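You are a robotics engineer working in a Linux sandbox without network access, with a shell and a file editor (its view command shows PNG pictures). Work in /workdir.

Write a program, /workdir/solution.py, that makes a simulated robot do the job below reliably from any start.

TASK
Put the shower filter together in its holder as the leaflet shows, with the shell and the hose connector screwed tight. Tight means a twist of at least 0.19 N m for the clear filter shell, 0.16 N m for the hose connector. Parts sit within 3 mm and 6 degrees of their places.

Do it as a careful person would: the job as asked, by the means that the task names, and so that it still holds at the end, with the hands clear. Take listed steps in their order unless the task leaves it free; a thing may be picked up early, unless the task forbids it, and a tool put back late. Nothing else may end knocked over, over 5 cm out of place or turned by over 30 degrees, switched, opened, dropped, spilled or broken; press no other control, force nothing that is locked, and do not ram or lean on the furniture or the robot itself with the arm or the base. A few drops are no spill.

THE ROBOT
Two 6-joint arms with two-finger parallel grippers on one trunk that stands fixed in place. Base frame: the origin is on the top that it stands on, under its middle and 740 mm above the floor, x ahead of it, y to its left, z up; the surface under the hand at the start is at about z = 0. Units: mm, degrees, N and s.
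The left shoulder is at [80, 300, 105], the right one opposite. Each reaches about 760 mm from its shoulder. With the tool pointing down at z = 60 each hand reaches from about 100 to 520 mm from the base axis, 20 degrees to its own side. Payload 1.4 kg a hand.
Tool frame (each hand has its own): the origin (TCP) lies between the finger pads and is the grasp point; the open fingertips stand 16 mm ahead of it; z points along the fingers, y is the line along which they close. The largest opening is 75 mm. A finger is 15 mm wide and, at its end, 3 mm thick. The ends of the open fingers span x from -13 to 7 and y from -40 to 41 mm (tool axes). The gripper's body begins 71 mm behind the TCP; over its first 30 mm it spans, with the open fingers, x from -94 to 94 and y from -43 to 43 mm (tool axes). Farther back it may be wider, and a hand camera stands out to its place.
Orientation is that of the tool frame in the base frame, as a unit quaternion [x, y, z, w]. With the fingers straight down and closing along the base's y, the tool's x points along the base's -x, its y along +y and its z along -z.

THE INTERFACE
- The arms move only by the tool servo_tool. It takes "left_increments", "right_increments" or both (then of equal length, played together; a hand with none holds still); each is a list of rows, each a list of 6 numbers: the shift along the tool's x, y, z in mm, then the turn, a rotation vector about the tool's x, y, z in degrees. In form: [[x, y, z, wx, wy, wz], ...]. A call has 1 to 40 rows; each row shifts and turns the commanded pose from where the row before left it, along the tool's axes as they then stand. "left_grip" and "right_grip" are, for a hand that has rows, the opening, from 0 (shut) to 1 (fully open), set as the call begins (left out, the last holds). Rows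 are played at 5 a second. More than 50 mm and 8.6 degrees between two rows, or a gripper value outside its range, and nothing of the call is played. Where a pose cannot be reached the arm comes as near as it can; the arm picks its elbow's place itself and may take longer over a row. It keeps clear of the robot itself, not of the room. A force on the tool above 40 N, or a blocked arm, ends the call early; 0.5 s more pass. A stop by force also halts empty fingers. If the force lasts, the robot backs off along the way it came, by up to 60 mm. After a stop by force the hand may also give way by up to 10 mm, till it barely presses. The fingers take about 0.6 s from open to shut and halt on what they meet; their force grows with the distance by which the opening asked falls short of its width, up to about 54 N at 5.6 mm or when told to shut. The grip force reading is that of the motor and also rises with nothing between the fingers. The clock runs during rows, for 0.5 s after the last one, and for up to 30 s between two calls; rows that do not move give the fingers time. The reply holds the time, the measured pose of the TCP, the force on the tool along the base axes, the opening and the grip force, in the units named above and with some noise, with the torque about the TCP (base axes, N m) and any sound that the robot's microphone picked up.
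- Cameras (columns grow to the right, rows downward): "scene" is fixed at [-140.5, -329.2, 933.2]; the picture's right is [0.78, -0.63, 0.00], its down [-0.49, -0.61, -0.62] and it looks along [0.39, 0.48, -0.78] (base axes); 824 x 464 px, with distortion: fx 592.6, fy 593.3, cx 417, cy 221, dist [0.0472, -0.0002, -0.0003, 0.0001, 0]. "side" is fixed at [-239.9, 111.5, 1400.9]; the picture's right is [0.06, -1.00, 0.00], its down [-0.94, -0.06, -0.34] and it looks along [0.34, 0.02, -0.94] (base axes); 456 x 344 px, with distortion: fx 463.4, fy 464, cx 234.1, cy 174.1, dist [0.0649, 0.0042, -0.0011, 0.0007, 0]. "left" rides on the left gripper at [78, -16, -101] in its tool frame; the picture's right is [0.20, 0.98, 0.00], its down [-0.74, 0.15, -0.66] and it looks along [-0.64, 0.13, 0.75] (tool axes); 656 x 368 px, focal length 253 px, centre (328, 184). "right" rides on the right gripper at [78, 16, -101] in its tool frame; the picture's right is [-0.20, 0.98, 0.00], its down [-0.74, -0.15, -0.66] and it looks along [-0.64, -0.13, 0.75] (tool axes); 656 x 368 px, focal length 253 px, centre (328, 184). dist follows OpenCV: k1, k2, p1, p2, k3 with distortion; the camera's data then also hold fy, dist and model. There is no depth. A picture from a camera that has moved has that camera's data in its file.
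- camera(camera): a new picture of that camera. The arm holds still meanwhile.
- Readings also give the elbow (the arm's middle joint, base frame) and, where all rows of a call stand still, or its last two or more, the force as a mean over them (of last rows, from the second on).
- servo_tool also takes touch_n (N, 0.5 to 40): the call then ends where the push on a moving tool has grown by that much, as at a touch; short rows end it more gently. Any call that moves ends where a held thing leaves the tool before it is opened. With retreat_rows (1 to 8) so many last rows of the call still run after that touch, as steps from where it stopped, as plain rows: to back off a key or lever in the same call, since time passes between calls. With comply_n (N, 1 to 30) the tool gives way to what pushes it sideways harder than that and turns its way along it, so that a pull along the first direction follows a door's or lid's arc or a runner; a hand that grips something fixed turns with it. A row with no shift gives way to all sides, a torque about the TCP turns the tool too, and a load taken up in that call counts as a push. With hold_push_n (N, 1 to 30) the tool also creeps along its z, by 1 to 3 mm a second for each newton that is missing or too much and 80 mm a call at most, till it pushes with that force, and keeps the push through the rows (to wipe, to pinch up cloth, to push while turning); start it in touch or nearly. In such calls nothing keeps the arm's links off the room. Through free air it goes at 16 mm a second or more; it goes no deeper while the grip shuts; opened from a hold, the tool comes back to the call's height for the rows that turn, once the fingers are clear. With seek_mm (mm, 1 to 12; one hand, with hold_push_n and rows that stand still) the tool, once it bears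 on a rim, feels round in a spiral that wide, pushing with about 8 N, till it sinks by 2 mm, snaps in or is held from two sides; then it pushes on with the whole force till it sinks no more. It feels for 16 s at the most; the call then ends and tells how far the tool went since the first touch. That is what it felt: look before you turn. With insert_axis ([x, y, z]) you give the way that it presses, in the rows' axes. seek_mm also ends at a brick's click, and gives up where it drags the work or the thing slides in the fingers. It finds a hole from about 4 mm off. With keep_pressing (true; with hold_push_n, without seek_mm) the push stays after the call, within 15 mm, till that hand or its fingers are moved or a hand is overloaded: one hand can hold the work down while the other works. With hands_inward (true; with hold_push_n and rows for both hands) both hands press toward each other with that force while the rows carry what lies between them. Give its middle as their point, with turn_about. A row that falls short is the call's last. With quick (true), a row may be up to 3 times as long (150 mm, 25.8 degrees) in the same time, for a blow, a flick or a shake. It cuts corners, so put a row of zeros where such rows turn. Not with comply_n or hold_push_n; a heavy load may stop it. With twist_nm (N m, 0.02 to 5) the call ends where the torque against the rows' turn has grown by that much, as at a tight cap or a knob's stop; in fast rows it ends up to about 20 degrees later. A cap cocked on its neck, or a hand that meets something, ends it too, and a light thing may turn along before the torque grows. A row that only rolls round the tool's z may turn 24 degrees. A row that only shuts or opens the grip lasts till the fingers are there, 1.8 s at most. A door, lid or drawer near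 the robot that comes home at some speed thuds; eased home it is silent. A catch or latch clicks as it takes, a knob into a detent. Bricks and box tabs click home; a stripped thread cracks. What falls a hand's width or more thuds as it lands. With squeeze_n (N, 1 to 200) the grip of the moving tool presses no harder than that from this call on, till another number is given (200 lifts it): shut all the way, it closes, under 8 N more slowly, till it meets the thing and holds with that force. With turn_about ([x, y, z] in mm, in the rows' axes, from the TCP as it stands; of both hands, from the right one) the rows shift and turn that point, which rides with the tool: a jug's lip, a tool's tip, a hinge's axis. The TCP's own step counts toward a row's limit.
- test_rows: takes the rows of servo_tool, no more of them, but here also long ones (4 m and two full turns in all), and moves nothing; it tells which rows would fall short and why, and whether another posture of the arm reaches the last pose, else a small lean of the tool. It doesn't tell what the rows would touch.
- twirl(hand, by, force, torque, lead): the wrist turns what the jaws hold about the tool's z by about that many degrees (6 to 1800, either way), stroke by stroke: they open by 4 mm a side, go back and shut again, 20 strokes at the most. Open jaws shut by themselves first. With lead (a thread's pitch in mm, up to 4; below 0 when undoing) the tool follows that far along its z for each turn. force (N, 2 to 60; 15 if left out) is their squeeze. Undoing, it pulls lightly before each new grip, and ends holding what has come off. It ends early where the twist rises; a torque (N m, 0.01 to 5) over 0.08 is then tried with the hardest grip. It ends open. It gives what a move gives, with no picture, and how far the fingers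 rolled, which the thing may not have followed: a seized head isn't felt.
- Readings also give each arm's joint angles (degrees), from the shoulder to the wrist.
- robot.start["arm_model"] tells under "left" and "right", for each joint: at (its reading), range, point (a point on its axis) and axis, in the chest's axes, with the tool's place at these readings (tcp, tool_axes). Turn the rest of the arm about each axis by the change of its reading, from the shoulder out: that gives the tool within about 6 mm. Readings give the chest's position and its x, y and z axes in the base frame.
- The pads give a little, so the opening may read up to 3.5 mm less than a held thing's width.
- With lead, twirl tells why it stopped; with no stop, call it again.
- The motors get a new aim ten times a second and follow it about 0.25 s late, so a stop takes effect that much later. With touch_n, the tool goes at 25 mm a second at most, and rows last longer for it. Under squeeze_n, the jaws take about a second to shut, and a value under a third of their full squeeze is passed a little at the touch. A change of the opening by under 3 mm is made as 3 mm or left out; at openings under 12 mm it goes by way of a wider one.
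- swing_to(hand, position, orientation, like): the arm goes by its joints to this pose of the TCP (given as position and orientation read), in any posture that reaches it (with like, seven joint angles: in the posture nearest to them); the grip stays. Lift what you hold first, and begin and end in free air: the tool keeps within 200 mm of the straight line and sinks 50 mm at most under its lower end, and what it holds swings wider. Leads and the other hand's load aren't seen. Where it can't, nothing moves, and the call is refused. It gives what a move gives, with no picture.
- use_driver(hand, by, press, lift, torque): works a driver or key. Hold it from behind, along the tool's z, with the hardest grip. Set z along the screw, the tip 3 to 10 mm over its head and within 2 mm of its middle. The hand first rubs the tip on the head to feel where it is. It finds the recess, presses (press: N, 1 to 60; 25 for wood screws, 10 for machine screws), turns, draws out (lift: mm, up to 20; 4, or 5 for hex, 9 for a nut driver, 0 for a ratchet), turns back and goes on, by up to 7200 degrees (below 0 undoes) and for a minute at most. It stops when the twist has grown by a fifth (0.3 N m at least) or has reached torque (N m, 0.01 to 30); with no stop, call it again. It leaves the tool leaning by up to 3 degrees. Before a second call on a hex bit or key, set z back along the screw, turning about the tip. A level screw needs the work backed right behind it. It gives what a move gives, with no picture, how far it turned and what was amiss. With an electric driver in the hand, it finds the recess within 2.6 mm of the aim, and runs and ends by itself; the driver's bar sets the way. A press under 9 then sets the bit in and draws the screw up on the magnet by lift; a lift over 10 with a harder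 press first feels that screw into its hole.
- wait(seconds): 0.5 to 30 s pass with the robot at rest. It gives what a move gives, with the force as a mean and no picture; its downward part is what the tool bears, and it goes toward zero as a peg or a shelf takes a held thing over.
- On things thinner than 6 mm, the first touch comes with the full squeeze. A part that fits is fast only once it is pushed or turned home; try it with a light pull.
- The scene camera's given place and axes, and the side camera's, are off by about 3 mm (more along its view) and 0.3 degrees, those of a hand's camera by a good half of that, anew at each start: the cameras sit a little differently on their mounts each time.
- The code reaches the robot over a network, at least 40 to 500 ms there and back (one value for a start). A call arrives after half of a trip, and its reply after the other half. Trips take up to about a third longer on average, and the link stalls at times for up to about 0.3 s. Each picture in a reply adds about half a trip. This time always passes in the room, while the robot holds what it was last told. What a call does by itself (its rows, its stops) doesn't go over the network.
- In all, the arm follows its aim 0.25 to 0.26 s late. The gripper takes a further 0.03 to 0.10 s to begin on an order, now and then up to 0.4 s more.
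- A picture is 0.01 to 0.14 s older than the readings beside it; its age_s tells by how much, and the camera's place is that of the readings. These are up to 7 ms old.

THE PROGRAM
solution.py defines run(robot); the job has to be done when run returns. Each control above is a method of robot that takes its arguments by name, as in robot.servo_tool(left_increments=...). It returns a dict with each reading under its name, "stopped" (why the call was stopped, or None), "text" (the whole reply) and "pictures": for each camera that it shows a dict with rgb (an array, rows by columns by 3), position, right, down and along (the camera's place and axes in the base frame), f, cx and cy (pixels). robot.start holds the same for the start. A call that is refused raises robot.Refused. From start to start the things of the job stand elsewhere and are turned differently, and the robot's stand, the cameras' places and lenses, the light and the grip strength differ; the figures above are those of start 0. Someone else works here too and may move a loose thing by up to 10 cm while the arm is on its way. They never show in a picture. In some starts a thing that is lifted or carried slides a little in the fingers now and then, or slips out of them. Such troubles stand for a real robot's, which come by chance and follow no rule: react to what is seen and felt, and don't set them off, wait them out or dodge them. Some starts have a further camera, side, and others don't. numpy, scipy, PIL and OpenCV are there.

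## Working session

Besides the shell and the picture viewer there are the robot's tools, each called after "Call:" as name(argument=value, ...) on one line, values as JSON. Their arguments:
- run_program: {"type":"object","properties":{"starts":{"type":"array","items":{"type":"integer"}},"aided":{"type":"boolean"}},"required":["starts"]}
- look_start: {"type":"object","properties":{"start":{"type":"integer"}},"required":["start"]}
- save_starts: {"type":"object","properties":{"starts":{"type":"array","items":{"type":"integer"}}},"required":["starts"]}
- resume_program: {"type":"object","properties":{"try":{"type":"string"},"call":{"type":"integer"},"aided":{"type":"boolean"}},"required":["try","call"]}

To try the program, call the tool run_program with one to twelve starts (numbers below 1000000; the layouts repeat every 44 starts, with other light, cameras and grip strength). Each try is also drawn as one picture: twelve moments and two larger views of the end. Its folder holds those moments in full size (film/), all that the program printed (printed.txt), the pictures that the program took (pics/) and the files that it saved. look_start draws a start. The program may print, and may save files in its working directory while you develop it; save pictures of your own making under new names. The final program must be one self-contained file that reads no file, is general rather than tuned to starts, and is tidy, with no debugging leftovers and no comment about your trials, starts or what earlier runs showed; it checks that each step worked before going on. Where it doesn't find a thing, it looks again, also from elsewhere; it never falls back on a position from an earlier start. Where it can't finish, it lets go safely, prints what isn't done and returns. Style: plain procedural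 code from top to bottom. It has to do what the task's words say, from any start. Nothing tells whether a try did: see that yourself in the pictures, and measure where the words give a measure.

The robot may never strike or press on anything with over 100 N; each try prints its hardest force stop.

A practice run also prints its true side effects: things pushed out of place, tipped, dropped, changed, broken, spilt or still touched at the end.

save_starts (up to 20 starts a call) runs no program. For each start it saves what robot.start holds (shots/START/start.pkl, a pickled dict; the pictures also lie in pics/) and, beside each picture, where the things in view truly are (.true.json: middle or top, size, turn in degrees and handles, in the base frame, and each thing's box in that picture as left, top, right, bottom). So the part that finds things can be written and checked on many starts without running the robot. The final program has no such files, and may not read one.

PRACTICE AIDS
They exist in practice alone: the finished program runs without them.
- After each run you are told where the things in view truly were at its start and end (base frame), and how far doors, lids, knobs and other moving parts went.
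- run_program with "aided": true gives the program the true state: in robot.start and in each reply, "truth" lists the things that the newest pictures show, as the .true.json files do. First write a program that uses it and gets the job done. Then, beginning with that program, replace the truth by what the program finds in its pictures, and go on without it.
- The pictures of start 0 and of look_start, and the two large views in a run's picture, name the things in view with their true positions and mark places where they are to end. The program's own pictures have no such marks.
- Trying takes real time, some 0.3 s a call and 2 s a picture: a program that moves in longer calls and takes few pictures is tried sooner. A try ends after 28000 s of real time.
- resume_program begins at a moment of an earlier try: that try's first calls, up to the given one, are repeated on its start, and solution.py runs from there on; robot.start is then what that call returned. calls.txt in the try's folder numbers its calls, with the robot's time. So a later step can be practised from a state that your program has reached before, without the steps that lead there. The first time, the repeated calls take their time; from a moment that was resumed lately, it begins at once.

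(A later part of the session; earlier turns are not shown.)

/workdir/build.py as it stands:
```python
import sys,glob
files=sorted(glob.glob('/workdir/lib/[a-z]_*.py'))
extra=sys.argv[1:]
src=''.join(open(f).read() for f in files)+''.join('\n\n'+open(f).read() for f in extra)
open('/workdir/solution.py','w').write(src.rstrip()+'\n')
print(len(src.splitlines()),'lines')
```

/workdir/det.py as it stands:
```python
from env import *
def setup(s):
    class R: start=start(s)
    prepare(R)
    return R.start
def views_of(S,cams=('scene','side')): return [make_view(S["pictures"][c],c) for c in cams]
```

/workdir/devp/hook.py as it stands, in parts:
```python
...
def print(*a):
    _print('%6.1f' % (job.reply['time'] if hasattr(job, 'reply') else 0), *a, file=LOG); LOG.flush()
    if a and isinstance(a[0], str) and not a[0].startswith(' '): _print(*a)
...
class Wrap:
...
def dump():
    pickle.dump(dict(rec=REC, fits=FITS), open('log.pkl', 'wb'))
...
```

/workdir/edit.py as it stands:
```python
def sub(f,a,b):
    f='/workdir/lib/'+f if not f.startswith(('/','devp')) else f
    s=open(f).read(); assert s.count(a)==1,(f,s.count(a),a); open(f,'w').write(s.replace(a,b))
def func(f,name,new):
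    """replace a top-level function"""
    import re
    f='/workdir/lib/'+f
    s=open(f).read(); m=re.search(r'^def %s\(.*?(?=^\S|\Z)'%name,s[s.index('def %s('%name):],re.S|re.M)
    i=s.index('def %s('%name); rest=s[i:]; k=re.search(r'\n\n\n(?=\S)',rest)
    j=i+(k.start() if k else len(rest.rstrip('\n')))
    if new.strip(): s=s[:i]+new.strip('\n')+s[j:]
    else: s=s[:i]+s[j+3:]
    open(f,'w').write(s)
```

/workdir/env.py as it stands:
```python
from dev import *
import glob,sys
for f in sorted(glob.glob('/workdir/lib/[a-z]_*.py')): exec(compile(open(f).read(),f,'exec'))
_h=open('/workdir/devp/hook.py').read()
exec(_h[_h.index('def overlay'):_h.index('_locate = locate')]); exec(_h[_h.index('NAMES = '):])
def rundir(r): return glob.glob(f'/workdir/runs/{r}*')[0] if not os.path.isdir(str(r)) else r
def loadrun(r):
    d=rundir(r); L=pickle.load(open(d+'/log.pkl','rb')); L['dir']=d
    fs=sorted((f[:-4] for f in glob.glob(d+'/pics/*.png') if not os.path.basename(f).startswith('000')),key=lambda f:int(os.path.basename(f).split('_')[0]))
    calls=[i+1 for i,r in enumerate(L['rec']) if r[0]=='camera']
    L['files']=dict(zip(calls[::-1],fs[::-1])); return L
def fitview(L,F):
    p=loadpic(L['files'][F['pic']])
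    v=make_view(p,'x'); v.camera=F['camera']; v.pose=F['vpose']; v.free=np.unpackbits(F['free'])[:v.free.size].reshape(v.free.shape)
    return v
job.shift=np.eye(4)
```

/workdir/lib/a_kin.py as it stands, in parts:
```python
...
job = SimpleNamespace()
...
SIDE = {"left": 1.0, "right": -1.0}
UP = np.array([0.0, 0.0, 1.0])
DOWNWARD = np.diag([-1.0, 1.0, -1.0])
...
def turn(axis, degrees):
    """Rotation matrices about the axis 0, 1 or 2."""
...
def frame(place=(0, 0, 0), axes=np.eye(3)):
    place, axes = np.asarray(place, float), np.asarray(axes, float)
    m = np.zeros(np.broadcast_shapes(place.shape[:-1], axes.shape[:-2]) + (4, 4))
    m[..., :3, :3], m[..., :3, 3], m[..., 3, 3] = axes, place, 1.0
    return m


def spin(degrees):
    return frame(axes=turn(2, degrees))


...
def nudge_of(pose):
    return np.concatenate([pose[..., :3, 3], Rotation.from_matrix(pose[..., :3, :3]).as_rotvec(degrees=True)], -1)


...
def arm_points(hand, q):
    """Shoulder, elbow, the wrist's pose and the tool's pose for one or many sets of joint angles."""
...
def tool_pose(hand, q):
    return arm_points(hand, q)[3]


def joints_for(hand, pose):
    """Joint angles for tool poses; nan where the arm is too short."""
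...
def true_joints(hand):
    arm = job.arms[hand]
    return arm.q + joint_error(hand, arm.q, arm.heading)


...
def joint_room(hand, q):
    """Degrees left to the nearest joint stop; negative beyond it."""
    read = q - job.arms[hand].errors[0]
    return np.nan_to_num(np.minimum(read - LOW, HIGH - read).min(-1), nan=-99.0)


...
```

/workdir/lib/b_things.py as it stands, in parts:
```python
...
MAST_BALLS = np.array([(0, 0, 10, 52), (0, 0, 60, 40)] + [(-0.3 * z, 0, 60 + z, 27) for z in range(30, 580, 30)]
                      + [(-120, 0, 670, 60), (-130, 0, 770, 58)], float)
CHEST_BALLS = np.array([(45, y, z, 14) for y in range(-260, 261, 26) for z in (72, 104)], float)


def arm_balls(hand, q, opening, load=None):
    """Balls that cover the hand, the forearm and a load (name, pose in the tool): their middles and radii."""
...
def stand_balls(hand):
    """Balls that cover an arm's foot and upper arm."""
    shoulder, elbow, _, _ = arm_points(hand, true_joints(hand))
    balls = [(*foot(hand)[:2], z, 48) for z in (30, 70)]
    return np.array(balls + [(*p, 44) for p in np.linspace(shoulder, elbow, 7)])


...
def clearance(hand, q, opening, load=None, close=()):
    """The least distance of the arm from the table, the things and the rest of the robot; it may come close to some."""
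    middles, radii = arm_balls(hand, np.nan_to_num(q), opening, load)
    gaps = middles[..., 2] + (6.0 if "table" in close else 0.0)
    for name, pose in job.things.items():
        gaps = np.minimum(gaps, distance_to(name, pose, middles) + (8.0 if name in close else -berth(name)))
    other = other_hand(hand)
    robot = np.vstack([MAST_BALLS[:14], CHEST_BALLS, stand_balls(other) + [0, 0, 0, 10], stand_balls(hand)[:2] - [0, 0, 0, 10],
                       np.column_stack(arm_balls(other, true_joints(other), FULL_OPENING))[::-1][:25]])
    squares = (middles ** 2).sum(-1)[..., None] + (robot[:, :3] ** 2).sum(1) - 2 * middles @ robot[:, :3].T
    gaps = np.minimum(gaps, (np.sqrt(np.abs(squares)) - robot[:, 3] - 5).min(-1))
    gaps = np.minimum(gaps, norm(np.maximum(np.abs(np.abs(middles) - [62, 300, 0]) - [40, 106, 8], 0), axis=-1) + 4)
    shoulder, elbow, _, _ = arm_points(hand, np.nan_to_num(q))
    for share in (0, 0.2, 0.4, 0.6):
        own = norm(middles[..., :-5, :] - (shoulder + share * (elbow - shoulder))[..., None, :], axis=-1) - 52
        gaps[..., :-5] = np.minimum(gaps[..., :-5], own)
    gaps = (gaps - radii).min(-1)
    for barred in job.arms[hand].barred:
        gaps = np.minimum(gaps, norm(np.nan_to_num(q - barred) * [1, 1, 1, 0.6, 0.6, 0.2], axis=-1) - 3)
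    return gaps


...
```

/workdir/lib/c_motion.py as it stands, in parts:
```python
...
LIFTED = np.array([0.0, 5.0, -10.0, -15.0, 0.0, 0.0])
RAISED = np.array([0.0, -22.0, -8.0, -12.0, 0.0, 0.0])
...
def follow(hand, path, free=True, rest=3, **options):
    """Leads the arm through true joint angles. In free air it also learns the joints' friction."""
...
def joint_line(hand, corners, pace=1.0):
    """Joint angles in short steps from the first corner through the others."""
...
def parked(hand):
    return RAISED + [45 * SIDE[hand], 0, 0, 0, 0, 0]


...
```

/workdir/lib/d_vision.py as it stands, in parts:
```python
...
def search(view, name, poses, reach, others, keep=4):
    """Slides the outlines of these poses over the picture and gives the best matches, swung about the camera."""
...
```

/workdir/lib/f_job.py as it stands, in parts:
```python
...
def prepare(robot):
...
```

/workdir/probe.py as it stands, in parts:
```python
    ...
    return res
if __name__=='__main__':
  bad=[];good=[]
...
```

```bash
cd /workdir && OMP_NUM_THREADS=1 python3 pl.py "[2,4,11,36,42,3]" x | cut -c1-520 | sed 's/array//g; s/  */ /g'
```

```text
 2 63 28 she r-60:67* con NONE* | str r0:33 | cor r15:0 | sle r20:2 | she r20:2 [r10 150] | con NONE [r25 150] 5s
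{'filter strainer': (([ 216., -373., 0.]), ([0., 0.])), 'carbon core': (([ 306., -123., 0.]), ([0., 0.])), 'pleated sleeve': (([ 298., -263., 0.]), ([0., 0.])), 'clear filter shell': (([224., 132., 29.]), ([ 0.8, -0.6])), 'hose connector': (([ 43., -108., 0.]), ([0., 0.])), 'leaflet': (([500., -48., 0.]), ([0., 0.]))} [251.39 -12.87]
 4 99 99 str NONE* she r-60:54* | str NONE | cor l15:0 | sle l20:2 | she r20:3 [r10 150] | con r25:43 [r25 140] 5s
{'filter strainer': (([ 35., -95., 0.]), ([0., 0.])), 'carbon core': (([339., 107., 0.]), ([0., 0.])), 'pleated sleeve': (([ 146., -131., 0.]), ([0., 0.])), 'clear filter shell': (([478., -62., 29.]), ([-0.9, 0.5])), 'hose connector': (([290., -94., 0.]), ([0., 0.])), 'leaflet': (([622., 40., 0.]), ([0., 0.]))} [298.29 -9.63]
11 88 54 con NONE* | str r0:33 | cor l15:2 | sle r20:3 | she l45:58 [r10 150] | con NONE [r25 150] 4s
{'filter strainer': (([ 152., -116., 0.]), ([0., 0.])), 'carbon core': (([227., 224., 0.]), ([0., 0.])), 'pleated sleeve': (([ 372., -150., 0.]), ([0., 0.])), 'clear filter shell': (([318., 317., 29.]), ([ 0., -1.])), 'hose connector': (([ 37., -153., 0.]), ([0., 0.])), 'leaflet': (([563., -92., 0.]), ([0., 0.]))} [257.61 -9.53]
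36 22 75 she NONE* | str l15:40 | cor l15:1 | sle r25:4 | she NONE [l10 150] | con l15:25 [l10 150] 3s
{'filter strainer': (([279., 3., 0.]), ([0., 0.])), 'carbon core': (([393., 328., 0.]), ([0., 0.])), 'pleated sleeve': (([ 332., -213., 0.]), ([0., 0.])), 'clear filter shell': (([29., 88., 29.]), ([-0.3, 0.9])), 'hose connector': (([ 258., -180., 0.]), ([0., 0.])), 'leaflet': (([527., 72., 0.]), ([0., 0.]))} [255.9 89.11]
42 57 58 she NONE* | str l30:55 | cor r15:0 | sle r20:3 | she NONE [r10 150] | con r15:19 [r20 150] 3s
{'filter strainer': (([ 134., -202., 0.]), ([0., 0.])), 'carbon core': (([275., 18., 0.]), ([0., 0.])), 'pleated sleeve': (([ 350., -271., 0.]), ([0., 0.])), 'clear filter shell': (([232., 169., 29.]), ([-0.8, 0.6])), 'hose connector': (([ 346., -172., 0.]), ([0., 0.])), 'leaflet': (([526., 39., 0.]), ([0., 0.]))} [307.06 -61.51]
 3 77 78 | str l40:65 | cor l15:0 | sle r20:2 | she l40:30 [r10 150] | con r15:19 [r20 150] 4s
{'filter strainer': (([ 115., -189., 0.]), ([0., 0.])), 'carbon core': (([358., 189., 0.]), ([0., 0.])), 'pleated sleeve': (([ 354., -188., 0.]), ([0., 0.])), 'clear filter shell': (([380., 1., 29.]), ([0.1, 1. ])), 'hose connector': (([278., 54., 0.]), ([0., 0.])), 'leaflet': (([625., -75., 0.]), ([0., 0.]))} [301.11 -56.71]
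```

```bash
cd /workdir && cat > devp/exp9.py <<'E'
def run(robot):
    w = Wrap(robot); prepare(w)
    for hand in SIDE:
        follow(hand, joint_line(hand, [true_joints(hand), LIFTED, parked(hand)]))
    global CHEST_BALLS
    CHEST_BALLS = np.array([[-500., 0, 0, 1]])
    rng = np.random.default_rng(1); out = []
    for hand in SIDE:
        arm = job.arms[hand]; n = 0
        while n < 300:
            p = np.array([rng.uniform(-10, 110), rng.choice([-1, 1]) * rng.uniform(60, 200), rng.uniform(15, 140) if rng.random() < .5 else 22])
            P = frame(p) @ spin(rng.uniform(0, 360)) @ frame(axes=turn(1, rng.uniform(-90, 90)) @ DOWNWARD)
            line = P @ frame(np.outer(np.linspace(-110, 0, 23), UP))
            q = joints_for(hand, line)
            if joint_room(hand, q).min() < 3: continue
            job.things = {}
            if clearance(hand, q, 45, close=['table']).min() < 3: continue
            up = RAISED + [q[0, 0] * 0.6, 0, 0, 0, 0.5 * q[0, 4], q[0, 5]]
            path = np.vstack([np.linspace(arm.aim, up, 9), np.linspace(up, q[0], 10)[1:-1], q])
            P = tool_pose(hand, path)
            try: r = w.test_rows(**{hand + '_increments': nudge_of(inv(P[:-1]) @ P[1:]).tolist()})['text']
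            except robot.Refused as e: r = 'refused ' + str(e)
            out.append((hand, path, r, {h: a.q for h, a in job.arms.items()})); n += 1
    pickle.dump(out, open('probe.pkl', 'wb'))
E
python3 build.py devp/hook.py devp/exp9.py
```

```text
1698 lines
```

Call:
run_program(starts=[3], aided=true)

```text
start 3: the program ran to its end; ended at 231 s after 602 calls; force stops 0; side effects: none; picture: runs/016_start3/film.png
truly, at the start (base frame, mm): filter strainer middle [115.0, -189.0, 14.0], turned 133.0 degrees; carbon core middle [358.0, 189.0, 38.0], turned 177.0 degrees; pleated sleeve middle [354.0, -188.0, 38.0], turned 168.0 degrees; clear filter shell middle [385.0, 51.0, 29.0], turned -96.0 degrees; hose connector middle [278.0, 54.0, 18.0], turned 123.0 degrees; leaflet middle [625.0, -75.0, 133.0], turned -93.0 degrees
truly, at the end (base frame, mm): filter strainer middle [115.0, -189.0, 14.0], turned 133.0 degrees; carbon core middle [358.0, 189.0, 38.0], turned 177.0 degrees; pleated sleeve middle [354.0, -188.0, 38.0], turned 168.0 degrees; clear filter shell middle [385.0, 51.0, 29.0], turned -96.0 degrees; hose connector middle [278.0, 54.0, 18.0], turned 123.0 degrees
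```

```bash
cd /workdir && cat > probe3.py <<'E'
from probe import *
import matplotlib
E
python3 -c "import matplotlib" 2>&1; cat > probe3.py <<'E'
from probe import *
out=out+pickle.load(open('runs/016_start3/probe.pkl','rb'))
for h in SIDE: job.arms[h].q=out[0][3][h]; job.arms[h].errors*=0
S=[]
import collections
print(collections.Counter(('body' in o[2],'every' in o[2]) for o in out))
for hand,path,r,qs in out:
    if 'body' in r:
        k=int(re.search(r'\(row (\d+)',r).group(1)); sh=float(re.search(r'short by ([\d.]+)',r).group(1))
        if k>16: S.append((hand,1,path[k])); S+=[(hand,0,path[j]) for j in range(k-1,15,-3)]
    elif 'every' in r: S+=[(hand,0,path[j]) for j in range(len(path)-1,15,-3)]
pickle.dump(S,open('probeS.pkl','wb'))
B=np.array([b for h,b,q in S]); print(len(B),B.sum())
# occupancy of good configurations in the x-z plane, 70<|y|<200
im=np.zeros((300,300),np.uint8); im2=np.zeros((300,600),np.uint8); 
for h,b,q in S:
    if b: continue
    m,r=arm_balls(h,q,75.)
    for p,rr in zip(m,r):
        if 80<abs(p[1])<200: cv2.circle(im,(int(p[0]+100),int(299-p[2])),int(rr),255,-1)
im=cv2.cvtColor(im,cv2.COLOR_GRAY2BGR)
for x in range(-100,200,50): cv2.line(im,(x+100,0),(x+100,299),(0,0,255),1)
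for z in range(0,300,50): cv2.line(im,(0,299-z),(299,299-z),(0,0,255),1)
cv2.imwrite('v/a.png',cv2.resize(im,None,fx=2,fy=2,interpolation=0))
E
OMP_NUM_THREADS=1 python3 probe3.py
```

```text
Traceback (most recent call last):
  File "<string>", line 1, in <module>
    import matplotlib
ModuleNotFoundError: No module named 'matplotlib'
Counter({(False, True): 703, (True, False): 229, (False, False): 8})
7191 223
```

View /workdir/v/a.png

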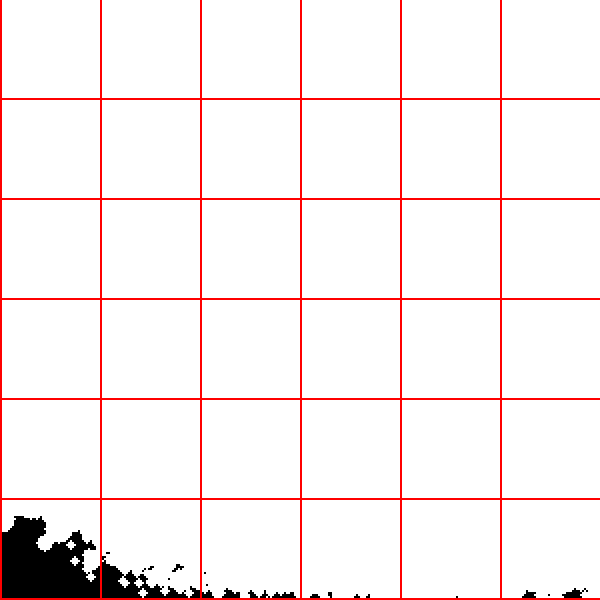

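```bash
cd /workdir && cat > probe4.py <<'E'
from probe import *
S=pickle.load(open('probeS.pkl','rb'))
for h in SIDE: job.arms[h].q=out[0][3][h]; job.arms[h].errors*=0
B=np.array([b for h,b,q in S])
M=np.array([arm_balls(h,q,75.)[0]*[1,SIDE[h],1] for h,b,q in S]); Rr=arm_balls('left',S[0][2],75.)[1]
Q=np.array([q*[SIDE[h],1,1,1,SIDE[h],SIDE[h]] for h,b,q in S])
if __name__=='__main__':
  ims=[]
  for z in (15,40,70,110,160):
    im=np.zeros((300,640,3),np.uint8)
    for m in M[B==0]:
        for p,rr in zip(m,Rr):
            if abs(p[2]-z)<rr: cv2.circle(im,(int(320-p[1]),int(200-p[0])),int(np.sqrt(rr**2-(p[2]-z)**2)),(255,255,255),-1)
    occ=im[...,0]>0
    for m in M[B==1]:
        for p,rr in zip(m,Rr):
            if abs(p[2]-z)<rr+8:
                t=np.zeros((300,640),np.uint8); cv2.circle(t,(int(320-p[1]),int(200-p[0])),int(np.sqrt(max(rr**2-(p[2]-z)**2,4))),1,-1); im[(t>0)&~occ]=(0,0,255)
    for x in range(-100,200,50): cv2.line(im,(0,200-x),(639,200-x),(255,120,0),1)
    for y in range(-300,301,50): cv2.line(im,(320-y,0),(320-y,299),(255,120,0),1)
    cv2.putText(im,str(z),(5,20),0,.7,(0,255,0),2); ims.append(im)
  ims.append(0*im); cv2.imwrite('v/a.png',np.vstack([np.hstack(ims[i:i+2]) for i in (0,2,4)]))
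E
OMP_NUM_THREADS=1 python3 probe4.py
```

```text
(no output)
```

View /workdir/v/a.png

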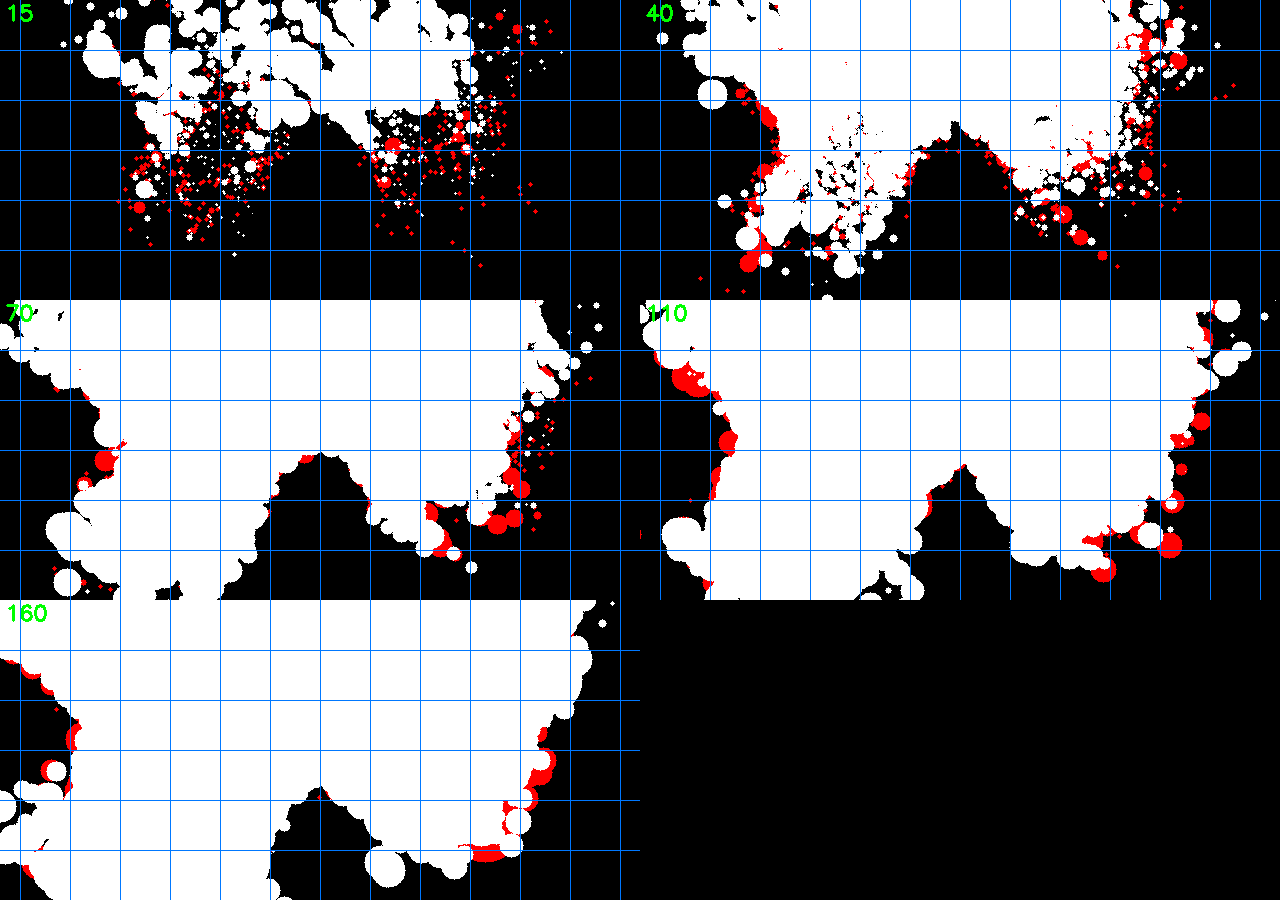

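```bash
cd /workdir && cat > probe5.py <<'E'
from probe4 import *
from scipy.optimize import differential_evolution
keep=np.ones(len(S),bool); keep[(B==0)&(np.random.default_rng(0).random(len(S))<0.0)]=False
sh,el,_,_=arm_points('left',Q)
own=np.min([(norm(M[:,:52]-(sh+s*(el-sh))[:,None],axis=-1)-Rr[:52]).min(1) for s in (0,.2,.4,.6)],0)
ob=stand_balls('right')[2:]
oth=(norm(M[:,:,None]-ob[:,:3],axis=-1)-Rr[:,None]).min((1,2))
mast=[(norm(M[:,:,None]-b[:,:3],axis=-1)-Rr[:,None]-b[:,3]).min((1,2)) for b in (MAST_BALLS[:1],MAST_BALLS[1:2],MAST_BALLS[2:14])]
U=np.c_[own,oth,np.array(mast).T]
near=(B==1)|(U-[44,44,0,0,0]).min(1).__lt__(25)|((np.abs(M[...,1])+Rr>165)&(M[...,2]-Rr<130)&(M[...,0]-Rr<135)).any(1)
Mn=np.abs(M[near]).astype(np.float32); Mn[...,0]=M[near][...,0]; Bn=B[near]; Un=U[near]; print(near.sum())
def gap(x):
    d=norm(np.maximum(np.stack([np.abs(Mn[...,0]-x[0])-x[1],x[2]-Mn[...,1],Mn[...,2]-x[3]],-1),0),axis=-1)-Rr-x[4]
    return np.minimum(d.min(1),(Un-x[5:]).min(1))
def loss(x):
    g=gap(x); return np.where(Bn==1,np.minimum(np.maximum(g,0),25),np.minimum(np.maximum(-g,0),25)).sum()
from scipy.optimize import minimize
r=minimize(loss,[62,40,194,70,8,47,55,0,0,0],method='Powell')
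print(r.x.round(),r.fun); g=gap(r.x)
print('bad gaps',np.sort(g[Bn==1])[::-1][:40].round()); print('good gaps',np.sort(g[Bn==0])[:25].round())
idx=np.flatnonzero(near)
for i in np.argsort(-g*Bn)[:6]: print(Q[idx[i]].round(),tool_pose('left',Q[idx[i]])[:3,3].round(),g[i].round(),Un[i].round())
E
OMP_NUM_THREADS=1 python3 probe5.py
```

```text
3551
[  60.   18.  202.   44.   16.   49. -620.    7.    4.   -4.] 489.2033735713371
bad gaps [17. 10. 10.  8.  8.  7.  7.  7.  6.  6.  6.  6.  5.  5.  5.  5.  5.  5.  5.  5.  4.  4.  4.  4.  4.  4.  4.  3.  3.  3.  3.  3.  3.  3.  3.  3.  3.  2.  2.  2.]
good gaps [-9. -8. -8. -7. -7. -7. -6. -6. -6. -6. -6. -6. -6. -5. -5. -5. -5. -5. -5. -4. -4. -4. -4. -4. -4.]
[-80.  42. -12. -61.  12. -45.] [ 219. -208.   17.] 17.0 [269.  86. 165. 156. 103.]
[-58. -47.  66. -42.  12.  69.] [139. 164.  29.] 10.0 [ 60. 407. 106.  99. 110.]
[-61. -42.  67. -58.  34. -27.] [235. 209.  59.] 10.0 [ 58. 387. 159. 159. 167.]
[-96.  -4.  34. -24.  14. -84.] [118.  77.  76.] 8.0 [144. 224.  44.  12.   6.]
[-100.   23.   -9.  -39.   28.    2.] [  58. -135.  127.] 8.0 [238.  63.  89.  52.   4.]
[-83. -14.  45. -20. -19. -45.] [ 51. 179.  55.] 7.0 [ 63. 286.  72.  58.  69.]
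```

```bash
cd /workdir && python3 - <<'E'
from edit import *
sub('b_things.py','''CHEST_BALLS = np.array([(45, y, z, 14) for y in range(-260, 261, 26) for z in (72, 104)], float)
''','')
sub('b_things.py','''MAST_BALLS[:14], CHEST_BALLS, stand_balls(other) + [0, 0, 0, 10], stand_balls(hand)[:2] - [0, 0, 0, 10],
                       np''','''MAST_BALLS[:14], stand_balls(other), stand_balls(hand)[:2] - [0, 0, 0, 8],
                       np''')
sub('b_things.py','''norm(np.maximum(np.abs(np.abs(middles) - [62, 300, 0]) - [40, 106, 8], 0), axis=-1) + 4)''','''norm(np.maximum(np.abs(np.abs(middles - [60, 0, 0]) - [0, 300, 0]) - [22, 98, 46], 0), axis=-1) - 16)''')
sub('b_things.py','axis=-1) - 52','axis=-1) - 50')
E
sed -n '/^MAST_BALLS/,/^def arm_balls/p' lib/b_things.py; OMP_NUM_THREADS=1 python3 pl.py "[2,4,11,36,42,3]" | cut -c1-220;  python3 build.py devp/hook.py devp/wrap.py
```

```text
MAST_BALLS = np.array([(0, 0, 10, 52), (0, 0, 60, 40)] + [(-0.3 * z, 0, 60 + z, 27) for z in range(30, 580, 30)]
                      + [(-120, 0, 670, 60), (-130, 0, 770, 58)], float)


def arm_balls(hand, q, opening, load=None):
 2  63  28 she r-60:67* | str r0:33 | cor r15:0 | sle r20:2 | she r20:2 [r10 150] | con r15:22 [r25 150] 3s
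 4 101 101 she r-60:54* | str r0:37 | cor l15:0 | sle l20:2 | she r20:3 [r10 150] | con r25:43 [r25 140] 3s
11  88  54 | str r0:33 | cor l15:2 | sle r20:3 | she l45:58 [r10 150] | con l40:62 [r25 150] 3s
36  22  75 | str l15:40 | cor l15:1 | sle r25:4 | she l-60:110 > l20:2 [l10 150] | con l15:25 [l10 150] 3s
42  57  58 she NONE* | str r0:34 | cor r15:0 | sle r20:3 | she NONE [r10 150] | con r15:19 [r20 150] 3s
 3  77  78 | str r0:44 | cor l15:0 | sle r20:2 | she l40:30 [r10 150] | con r15:19 [r20 150] 2s
1715 lines
```

Call:
run_program(starts=[7,13], aided=true)

```text
start 7: the program ran to its end; ended at 384 s after 191 calls; force stops 0; side effects: none; picture: runs/017_start7/film.png
truly, at the start (base frame, mm): filter strainer middle [308.0, 63.0, 14.0], turned -76.0 degrees; carbon core middle [240.0, -56.0, 38.0], turned 114.0 degrees; pleated sleeve middle [196.0, -110.0, 38.0], turned -1.0 degrees; clear filter shell middle [293.0, 228.0, 29.0], turned -93.0 degrees; hose connector middle [134.0, -25.0, 18.0], turned -33.0 degrees; leaflet middle [494.0, 52.0, 133.0], turned -99.0 degrees
truly, at the end (base frame, mm): filter strainer middle [201.0, 89.0, 64.0], turned -67.0 degrees; carbon core middle [202.0, 89.0, 93.0], turned 129.0 degrees; pleated sleeve middle [202.0, 89.0, 93.0], turned 11.0 degrees; clear filter shell middle [293.0, 228.0, 29.0], turned -93.0 degrees; hose connector middle [134.0, -25.0, 18.0], turned -33.0 degrees
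Trouble: the shell is no longer where it was
Trouble: the shell is no longer where it was
Not done: the shell is not in place; the connector is not in place

start 13: the program ran to its end; ended at 1055 s after 358 calls; force stops 0; side effects: none; picture: runs/017_start13/film.png
truly, at the start (base frame, mm): filter strainer middle [315.0, -73.0, 14.0], turned -175.0 degrees; carbon core middle [337.0, 218.0, 38.0], turned -169.0 degrees; pleated sleeve middle [306.0, 126.0, 38.0], turned 47.0 degrees; clear filter shell middle [159.0, 37.0, 29.0], turned -140.0 degrees; hose connector middle [212.0, -160.0, 18.0], turned 175.0 degrees; leaflet middle [613.0, 93.0, 133.0], turned -80.0 degrees
truly, at the end (base frame, mm): filter strainer middle [303.0, 41.0, 64.0], turned -90.0 degrees; carbon core middle [303.0, 40.0, 93.0], turned -165.0 degrees; pleated sleeve middle [303.0, 40.0, 93.0], turned 45.0 degrees; clear filter shell middle [359.0, 398.0, 51.0], turned -174.0 degrees; hose connector middle [212.0, -160.0, 18.0], turned 175.0 degrees
Trouble: the shell is nowhere to be seen
Trouble: the shell is nowhere to be seen
Not done: the shell is not in place; the connector is not in place
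```

```bash
cd /workdir; grep -n "" runs/017_start7/log.txt | cut -c1-190 | sed -n '/STATE.*sleeve/,$p' | grep -v "sight_holder" | head -90
```

```text
92: 185.4   STATE 90 fetch ('sleeve',)
93: 185.4   >> inspect ['sleeve', 'right'] call 90
94: 188.6   detect sleeve pic 92 ['right'] 0.64 (array([ 187., -112.,   38.]), array([0., 0., 1.])) [([196.0, -110.0, 38.0], 0)]
95: 188.6   fit 46 pic 92 right fit_on_table sleeve sup 0.41 127 [-1.  -0.5 -1.1 -0.3 -0.1  0. ] at [ 188.8 -111.4   -1.1]
96: 188.6   fit 47 pic 92 right fit_on_table sleeve sup 0.08 100 [ 0.9 -5.  -7.8 -1.7  0.   0. ] at [ 170.3 -128.4   19.6]
97: 188.6   fit 48 pic 92 right fit_on_table sleeve sup 0.06 128 [-0.3 -5.4  5.6 -4.7  0.  -0. ] at [232.  -80.8  20.8]
98: 188.6  plan sleeve right 20 True 4 upright
99: 188.6   >> take ['sleeve'] call 92
100: 193.1   fit 49 pic 95 right fit_on_table sleeve sup 0.30 128 [ 0.  -1.3 -0.1  0.2  0.3  0. ] at [ 188.2 -110.4   -1.2]
101: 193.1   fit 50 pic 95 right fit_on_table sleeve sup 0.30 128 [0.2 0.9 0.1 0.1 0.3 0. ] at [ 188.2 -110.8   -1.1]
102: 197.1   fit 51 pic 98 right fit_on_table sleeve sup 0.23 127 [ 0.5  0.2 -0.6  0.1 -0.   0. ] at [ 188.2 -109.8   -1.8]
103: 197.1   fit 52 pic 98 right fit_on_table sleeve sup 0.23 127 [ 0.5  0.2 -0.6  0.1 -0.   0. ] at [ 188.2 -109.8   -1.8]
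104: 204.4   fit 53 pic 103 right see_load sleeve sup 0.34 85 [ 0.7  1.2 -0.1  0.  -0.1 -0. ] at [ 186.  -110.4   15.8]
105: 204.4   STATE 103 g ('right',)
106: 204.4   >> seat ['right'] call 103
108: 210.2   fit 55 pic 105 right see_load sleeve sup 0.34 85 [-0.4  0.7  0.1  0.3  0.2  0. ] at [192.7  90.9 153.3]
109: 210.2   fit 56 pic 105 right see_seated core sup 0.61 62 [ 0.8 -2.4 -1.5  0.1 -0.1  0. ] at [194.3  89.3  53.5]
110: 210.2    off [-2.3  2.2 19.4] tilt [ 0.2 -0.7]
111: 222.2    trimmed [ 0.52 -0.76  0.04]
113: 222.2   fit 58 pic 112 right see_load sleeve sup 0.35 85 [ 0.   0.1 -0.   0.2 -0.   0. ] at [194.5  88.4 133.9]
114: 222.2   fit 59 pic 112 right see_seated core sup 0.55 24 [ 1.  -1.2  0.   0.   0.   0. ] at [193.9  90.7  55. ]
115: 222.2    off [-0.43 -1.93 -0.15] tilt [0.1 0.6]
116: 232.5    trimmed [-0.03 -2.42 -0.28]
118: 232.5   fit 61 pic 118 right see_load sleeve sup 0.35 85 [-0.  -0.1  0.1 -0.  -0.  -0. ] at [195.4  88.  133.9]
119: 232.5   fit 62 pic 118 right see_seated core sup 0.60 25 [ 0.2 -0.8  0.   0.   0.   0. ] at [193.2  91.   55. ]
120: 232.5    off [ 1.04 -2.65 -0.26] tilt [-0.1  0.7]
121: 242.8    trimmed [-0.29 -0.51  0.32]
123: 242.8   fit 64 pic 124 right see_load sleeve sup 0.34 85 [-0.2  0.1 -0.   0.  -0.   0. ] at [193.6  90.4 134.2]
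124: 242.8   fit 65 pic 124 right see_seated core sup 0.67 25 [ 1.5 -1.3  0.   0.   0.   0. ] at [194.3  90.5  55. ]
125: 242.8    off [-2.09 -0.06  0.32] tilt [0.6 0. ]
126: 253.2    trimmed [-0.   -2.43  0.2 ]
128: 253.2   fit 67 pic 130 right see_load sleeve sup 0.35 85 [-0.  -0.   0.  -0.1 -0.  -0. ] at [194.8  87.7 134. ]
129: 253.2   fit 68 pic 130 right see_seated core sup 0.61 25 [ 0.4 -0.8  0.   0.   0.   0. ] at [193.1  91.   55. ]
130: 253.2    off [ 1.05 -2.93  0.17] tilt [-0.1  0.6]
131: 263.4    trimmed [-1.53 -1.97 -0.98]
132: 265.8    dip [191.9  89.8 119.1] 122.0 [-0.78, -1.54, -1.2]
133: 267.9    low [1.  1.2 0.4] 101.4 [1.0, 2.91, 1.47]
134: 270.1    low [ 1.   0.1 -1.7] 83.7 [0.32, 1.25, 0.75]
135: 272.3    low [ 0.8 -0.5 -2.9] 66.0 [0.61, 1.74, 0.63]
137: 272.3   fit 70 pic 140 right see_load sleeve sup 0.37 86 [-0.1 -0.5 -0.3  0.2 -0.2  0. ] at [195.   91.9  63.5]
138: 272.3    off [ 1.06 -0.83 -0.69] tilt [ 0.3 -0.2]
139: 282.5    trimmed [-0.27 -1.4   0.1 ]
141: 282.5   fit 72 pic 146 right see_load sleeve sup 0.40 86 [ 0.1  0.1 -0.1  0.   0.1  0. ] at [193.7  91.2  64. ]
142: 282.5    off [-0.33 -1.31 -0.25] tilt [ 0.5 -0. ]
143: 292.6    trimmed [0.53 0.27 0.3 ]
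145: 292.6   fit 74 pic 152 right see_load sleeve sup 0.39 86 [-0.1  0.  -0.2  0.   0.   0. ] at [194.7  92.7  64.3]
146: 292.6    off [0.73 0.29 0.28] tilt [ 0.4 -0.3]
147: 302.8    trimmed [0.7  0.03 0.61]
149: 302.8   fit 76 pic 158 right see_load sleeve sup 0.40 86 [-0.2  0.  -0.1 -0.   0.  -0. ] at [194.5  92.7  64.6]
150: 302.8    off [0.5  0.13 0.63] tilt [ 0.7 -0.5]
151: 312.9    trimmed [0.65 1.08 1.05]
153: 312.9   fit 78 pic 164 right see_load sleeve sup 0.39 84 [-0.1  0.1  0.1 -0.  -0.  -0. ] at [194.6  93.6  65.1]
154: 312.9    off [0.55 1.07 1.13] tilt [ 0.7 -0.7]
155: 321.1    trimmed [ 0.15 -0.21  1.2 ]
156: 323.5    dip [192.5  90.8  52.6] 52.0 [-0.56, -1.17, 0.92]
157: 324.9    low [-1.  -0.2  3.1] 50.0 [0.86, 2.56, 1.63]
158: 324.9   >> let_go ['right'] call 170
159: 332.9   >> review_stack [] call 174
161: 332.9   fit 80 pic 174 right see_seated sleeve sup 0.42 87 [-0.8 -0.9 -4.2 -0.   0.   0. ] at [192.2  91.1  50.8]
162: 332.9    review sleeve 0.42 0.76 -4.165136629271274
163: 332.9   STATE 174 fetch ('shell',)
164: 332.9   >> inspect ['shell', 'left'] call 174
165: 343.8   detect shell pic 177 ['left'] 0.63 (array([281., 233.,  30.]), array([0., 1., 0.])) [([293.0, 228.0, 29.0], 90)]
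166: 343.8   fit 81 pic 177 left fit_on_table shell sup 0.05 142 [ 3.5 -0.7  0.3  0.   0.  -0. ] at [257.1 237.3   0.3]
167: 343.8   fit 82 pic 177 left fit_on_table shell sup 0.32 130 [2.8 3.2 1.3 3.  0.2 0. ] at [278.  184.1  26.8]
168: 343.8   fit 83 pic 177 left fit_on_table shell sup 0.18 118 [ 2.7  0.4  4.1  2.1  0.1 -0. ] at [281.3 273.2  26.9]
169: 343.8  plan shell left 40 True 44 lying
170: 343.8   >> take ['shell'] call 177
171: 351.8 Trouble: the shell is no longer where it was
172: 351.8   >> recover [] call 180
173: 358.2   >> review_stack [] call 182
175: 358.2   fit 85 pic 182 left see_seated sleeve sup 0.41 91 [ 0.  -1.4 -1.2  0.1  0.1 -0. ] at [191.2  91.6  53.8]
176: 358.2    review sleeve 0.41 0.8 -1.1619156705112346
177: 358.2   STATE 182 fetch ('shell',)
178: 358.2   >> inspect ['shell', 'left'] call 182
179: 362.4   detect shell pic 184 ['left'] 0.57 (array([274., 238.,  30.]), array([0., 1., 0.])) [([293.0, 228.0, 29.0], 90)]
180: 362.4   fit 86 pic 184 left fit_on_table shell sup 0.07 165 [-1.1 -1.6  0.1  0.   0.  -0. ] at [276.5 214.2   0.1]
181: 362.4   fit 87 pic 184 left fit_on_table shell sup 0.18 172 [ 3.9  1.8  2.4  3.4  0.2 -0. ] at [279.  273.8  25.7]
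182: 362.4   fit 88 pic 184 left fit_on_table shell sup 0.28 125 [ 4.1 -1.  -2.3  1.6  0.1  0. ] at [275.  185.2  25.5]
183: 362.4  plan shell left 45 True 49 lying
184: 362.4   >> take ['shell'] call 184
185: 371.8 Trouble: the shell is no longer where it was
186: 371.8   >> recover [] call 188
187: 378.0   >> review_stack [] call 190
189: 378.0   fit 90 pic 190 left see_seated sleeve sup 0.43 90 [ 0.2 -1.1 -1.3  0.1  0.1 -0. ] at [190.8  92.4  53.7]
190: 378.0    review sleeve 0.43 0.76 -1.2984120404868165
191: 384.0 Not done: the shell is not in place; the connector is not in place
192: 384.0   errors {'left': array([ 0.2, -0. ,  1.1,  2.9,  2.4,  0.5]), 'right': array([ 0.8,  1.2,  0. ,  1.5, -0.2,  2.5])} [190.61  93.5    0.  ] [-9.76  2.61  0.  ]
```

```bash
cd /workdir && grep -n "" runs/017_start13/log.txt | cut -c1-190 | sed -n '/STATE.*shell/,$p' | grep -v "sight_holder" | head -70
```

```text
177: 488.8   STATE 206 fetch ('shell',)
178: 488.8   >> inspect ['shell', 'left'] call 206
179: 502.7   detect shell pic 209 ['left'] 0.64 (array([144.,  27.,  30.]), array([-0.7, -0.7,  0. ])) [([159.0, 37.0, 29.0], 90)]
180: 502.7   fit 89 pic 209 left fit_on_table shell sup 0.08 143 [ 0.5  3.1 -0.9  0.  -0.   0. ] at [138.   59.7  -0.9]
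181: 502.7   fit 90 pic 209 left fit_on_table shell sup 0.25 138 [ 0.2  7.2 -2.4  5.6 -0.2  0. ] at [107.5   3.2  29.4]
182: 502.7   fit 91 pic 209 left fit_on_table shell sup 0.30 114 [ 3.3  0.3  2.5  4.9  0.2 -0. ] at [177.7  61.   26.3]
183: 502.7  plan shell left 90 False 207 lying
184: 502.7   >> take ['shell'] call 209
185: 510.0   fit 92 pic 212 left fit_on_table shell sup 0.24 126 [-0.7  0.9  0.2  0.9 -0.1  0. ] at [175.5  62.   26.9]
186: 510.0   fit 93 pic 212 left fit_on_table shell sup 0.25 126 [ 1.2 -2.7  1.3  1.1 -0.2  0. ] at [174.8  62.4  25.6]
187: 520.1   fit 94 pic 217 left fit_on_table shell sup 0.19 123 [-0.5 -0.1  1.8  0.3 -0.4 -0. ] at [173.4  61.2  26.1]
188: 520.1   fit 95 pic 217 left fit_on_table shell sup 0.19 123 [-0.5 -0.1  1.8  0.3 -0.4 -0. ] at [173.4  61.2  26.1]
189: 529.8   fit 96 pic 222 left see_load shell sup 0.27 100 [ 1.2  0.   0.7 -0.2  0.1 -0. ] at [174.4  59.3  45.4]
190: 529.8   >> put_down ['left'] call 222
191: 548.8   fit 97 pic 225 left see_load shell sup 0.24 100 [ 0.1 -0.1  0.  -0.1 -0.  -0. ] at [300.8 248.3  48.9]
192: 554.6    dip [291.6 246.9  23.3] 22.599999999999998 [-1.21, -0.42, -0.93]
193: 554.6   >> let_go ['left'] call 227
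194: 559.1   STATE 229 fetch ('shell',)
195: 559.1   >> inspect ['shell', 'left'] call 229
196: 561.6   detect shell pic 231 ['left'] 0.44 (array([294., 288.,  30.]), array([-0.1, -1. ,  0. ])) [([304.0, 283.0, 29.0], 90)]
197: 561.6   fit 98 pic 231 left fit_on_table shell sup 0.08 160 [ 4.3  4.6 -0.3  0.  -0.   0. ] at [297.5 281.3  -0.3]
198: 561.6   fit 99 pic 231 left fit_on_table shell sup 0.30 173 [ 3.5 -0.3  2.7  0.5 -0.   0. ] at [294.  335.9  26.1]
199: 561.6   fit 100 pic 231 left fit_on_table shell sup 0.28 126 [-0.1  0.4  2.8  0.2  0.5 -0. ] at [293.3 244.   29.7]
200: 561.6  plan shell left 60 False 44 lying
201: 561.6   >> take ['shell'] call 231
202: 573.0   fit 101 pic 234 left fit_on_table shell sup 0.30 134 [-0.2 -0.1  1.6 -0.8 -0.1  0. ] at [293.4 337.5  26.3]
203: 573.0   fit 102 pic 234 left fit_on_table shell sup 0.31 137 [-2.5 -0.5 -0.5 -0.8 -0.   0. ] at [293.5 336.4  28.6]
204: 580.2   fit 103 pic 238 left fit_on_table shell sup 0.32 112 [ 0.3  1.1  0.1  1.5  0.2 -0. ] at [294.6 336.3  28.3]
205: 580.2   fit 104 pic 238 left fit_on_table shell sup 0.32 112 [ 0.3  1.1  0.1  1.5  0.2 -0. ] at [294.6 336.3  28.3]
206: 589.2   fit 105 pic 243 left see_load shell sup 0.30 85 [-2.6 -0.7 -0.2 -0.   0.5  0. ] at [295.9 337.5  50. ]
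207: 589.2   >> put_down ['left'] call 243
208: 603.2   fit 106 pic 246 left see_load shell sup 0.38 87 [ 5.6  0.7  2.2  0.  -1.1 -0. ] at [354.  399.4  21.9]
209: 608.9    dip [350.3 399.9  -1.2] -7.000000000000007 [-2.19, -1.2, 2.32]
210: 608.9   >> let_go ['left'] call 248
211: 613.4   STATE 250 fetch ('shell',)
212: 613.4   >> inspect ['shell', 'left'] call 250
213: 617.4   detect shell pic 252 ['left'] 0.02 (array([349., 401.,  50.]), array([0., 0., 1.])) [([359.0, 398.0, 51.0], 0)]
214: 617.4   >> find ['shell'] call 252
215: 621.6   detect shell pic 255 ['scene', 'side'] 0.10 (array([349., 399.,  50.]), array([0., 0., 1.])) [([359.0, 398.0, 51.0], 0)]
216: 629.8   detect shell pic 257 ['left'] 0.00 None [([359.0, 398.0, 51.0], 0)]
217: 639.6   detect shell pic 259 ['left'] 0.00 None [([359.0, 398.0, 51.0], 0)]
218: 651.5   detect shell pic 262 ['left'] 0.00 None [([359.0, 398.0, 51.0], 0)]
219: 657.5   detect shell pic 264 ['left'] 0.00 None [([359.0, 398.0, 51.0], 0)]
220: 670.2   detect shell pic 267 ['left'] 0.00 None [([359.0, 398.0, 51.0], 0)]
221: 682.1   detect shell pic 270 ['left'] 0.00 None [([359.0, 398.0, 51.0], 0)]
222: 699.3   detect shell pic 273 ['right'] 0.56 (array([352., 412.,  30.]), array([-0.5, -0.9,  0. ])) [([359.0, 398.0, 51.0], 0)]
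223: 699.3   >> inspect ['shell', 'left'] call 273
224: 711.1   detect shell pic 276 ['left'] 0.00 None [([359.0, 398.0, 51.0], 0)]
225: 724.2   detect shell pic 279 ['right'] 0.59 (array([362., 409.,  50.]), array([0., 0., 1.])) [([359.0, 398.0, 51.0], 0)]
226: 724.2   >> inspect ['shell', 'left'] call 279
227: 737.6   detect shell pic 282 ['left'] 0.00 None [([359.0, 398.0, 51.0], 0)]
228: 747.0   detect shell pic 284 ['left'] 0.00 None [([359.0, 398.0, 51.0], 0)]
229: 764.5   detect shell pic 287 ['right'] 0.00 None [([359.0, 398.0, 51.0], 0)]
230: 774.2   detect shell pic 289 ['right'] 0.56 (array([363., 395.,  50.]), array([0., 0., 1.])) [([359.0, 398.0, 51.0], 0)]
231: 774.2   >> inspect ['shell', 'left'] call 289
232: 786.4   detect shell pic 292 ['left'] 0.00 None [([359.0, 398.0, 51.0], 0)]
233: 796.5   detect shell pic 295 ['right'] 0.00 None [([359.0, 398.0, 51.0], 0)]
234: 807.5   detect shell pic 298 ['right'] 0.00 None [([359.0, 398.0, 51.0], 0)]
235: 812.0   detect shell pic 300 ['right'] 0.00 None [([359.0, 398.0, 51.0], 0)]
236: 812.0 Trouble: the shell is nowhere to be seen
237: 812.0   >> recover [] call 300
238: 824.0   >> review_stack [] call 303
240: 824.0   fit 108 pic 303 left see_seated sleeve sup 0.50 89 [ 1.1  0.4 -2.2  0.1  0.1  0. ] at [290.2  40.2  52.8]
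241: 824.0    review sleeve 0.5 0.81 -2.2137076588064915
242: 824.0   STATE 303 fetch ('shell',)
243: 824.0   >> find ['shell'] call 303
244: 830.8   detect shell pic 306 ['scene', 'side'] 0.13 (array([348., 400.,  51.]), array([0., 0., 1.])) [([359.0, 398.0, 51.0], 0)]
245: 839.2   detect shell pic 308 ['left'] 0.00 None [([359.0, 398.0, 51.0], 0)]
246: 849.0   detect shell pic 310 ['left'] 0.00 None [([359.0, 398.0, 51.0], 0)]
247: 860.8   detect shell pic 313 ['left'] 0.00 None [([359.0, 398.0, 51.0], 0)]
```

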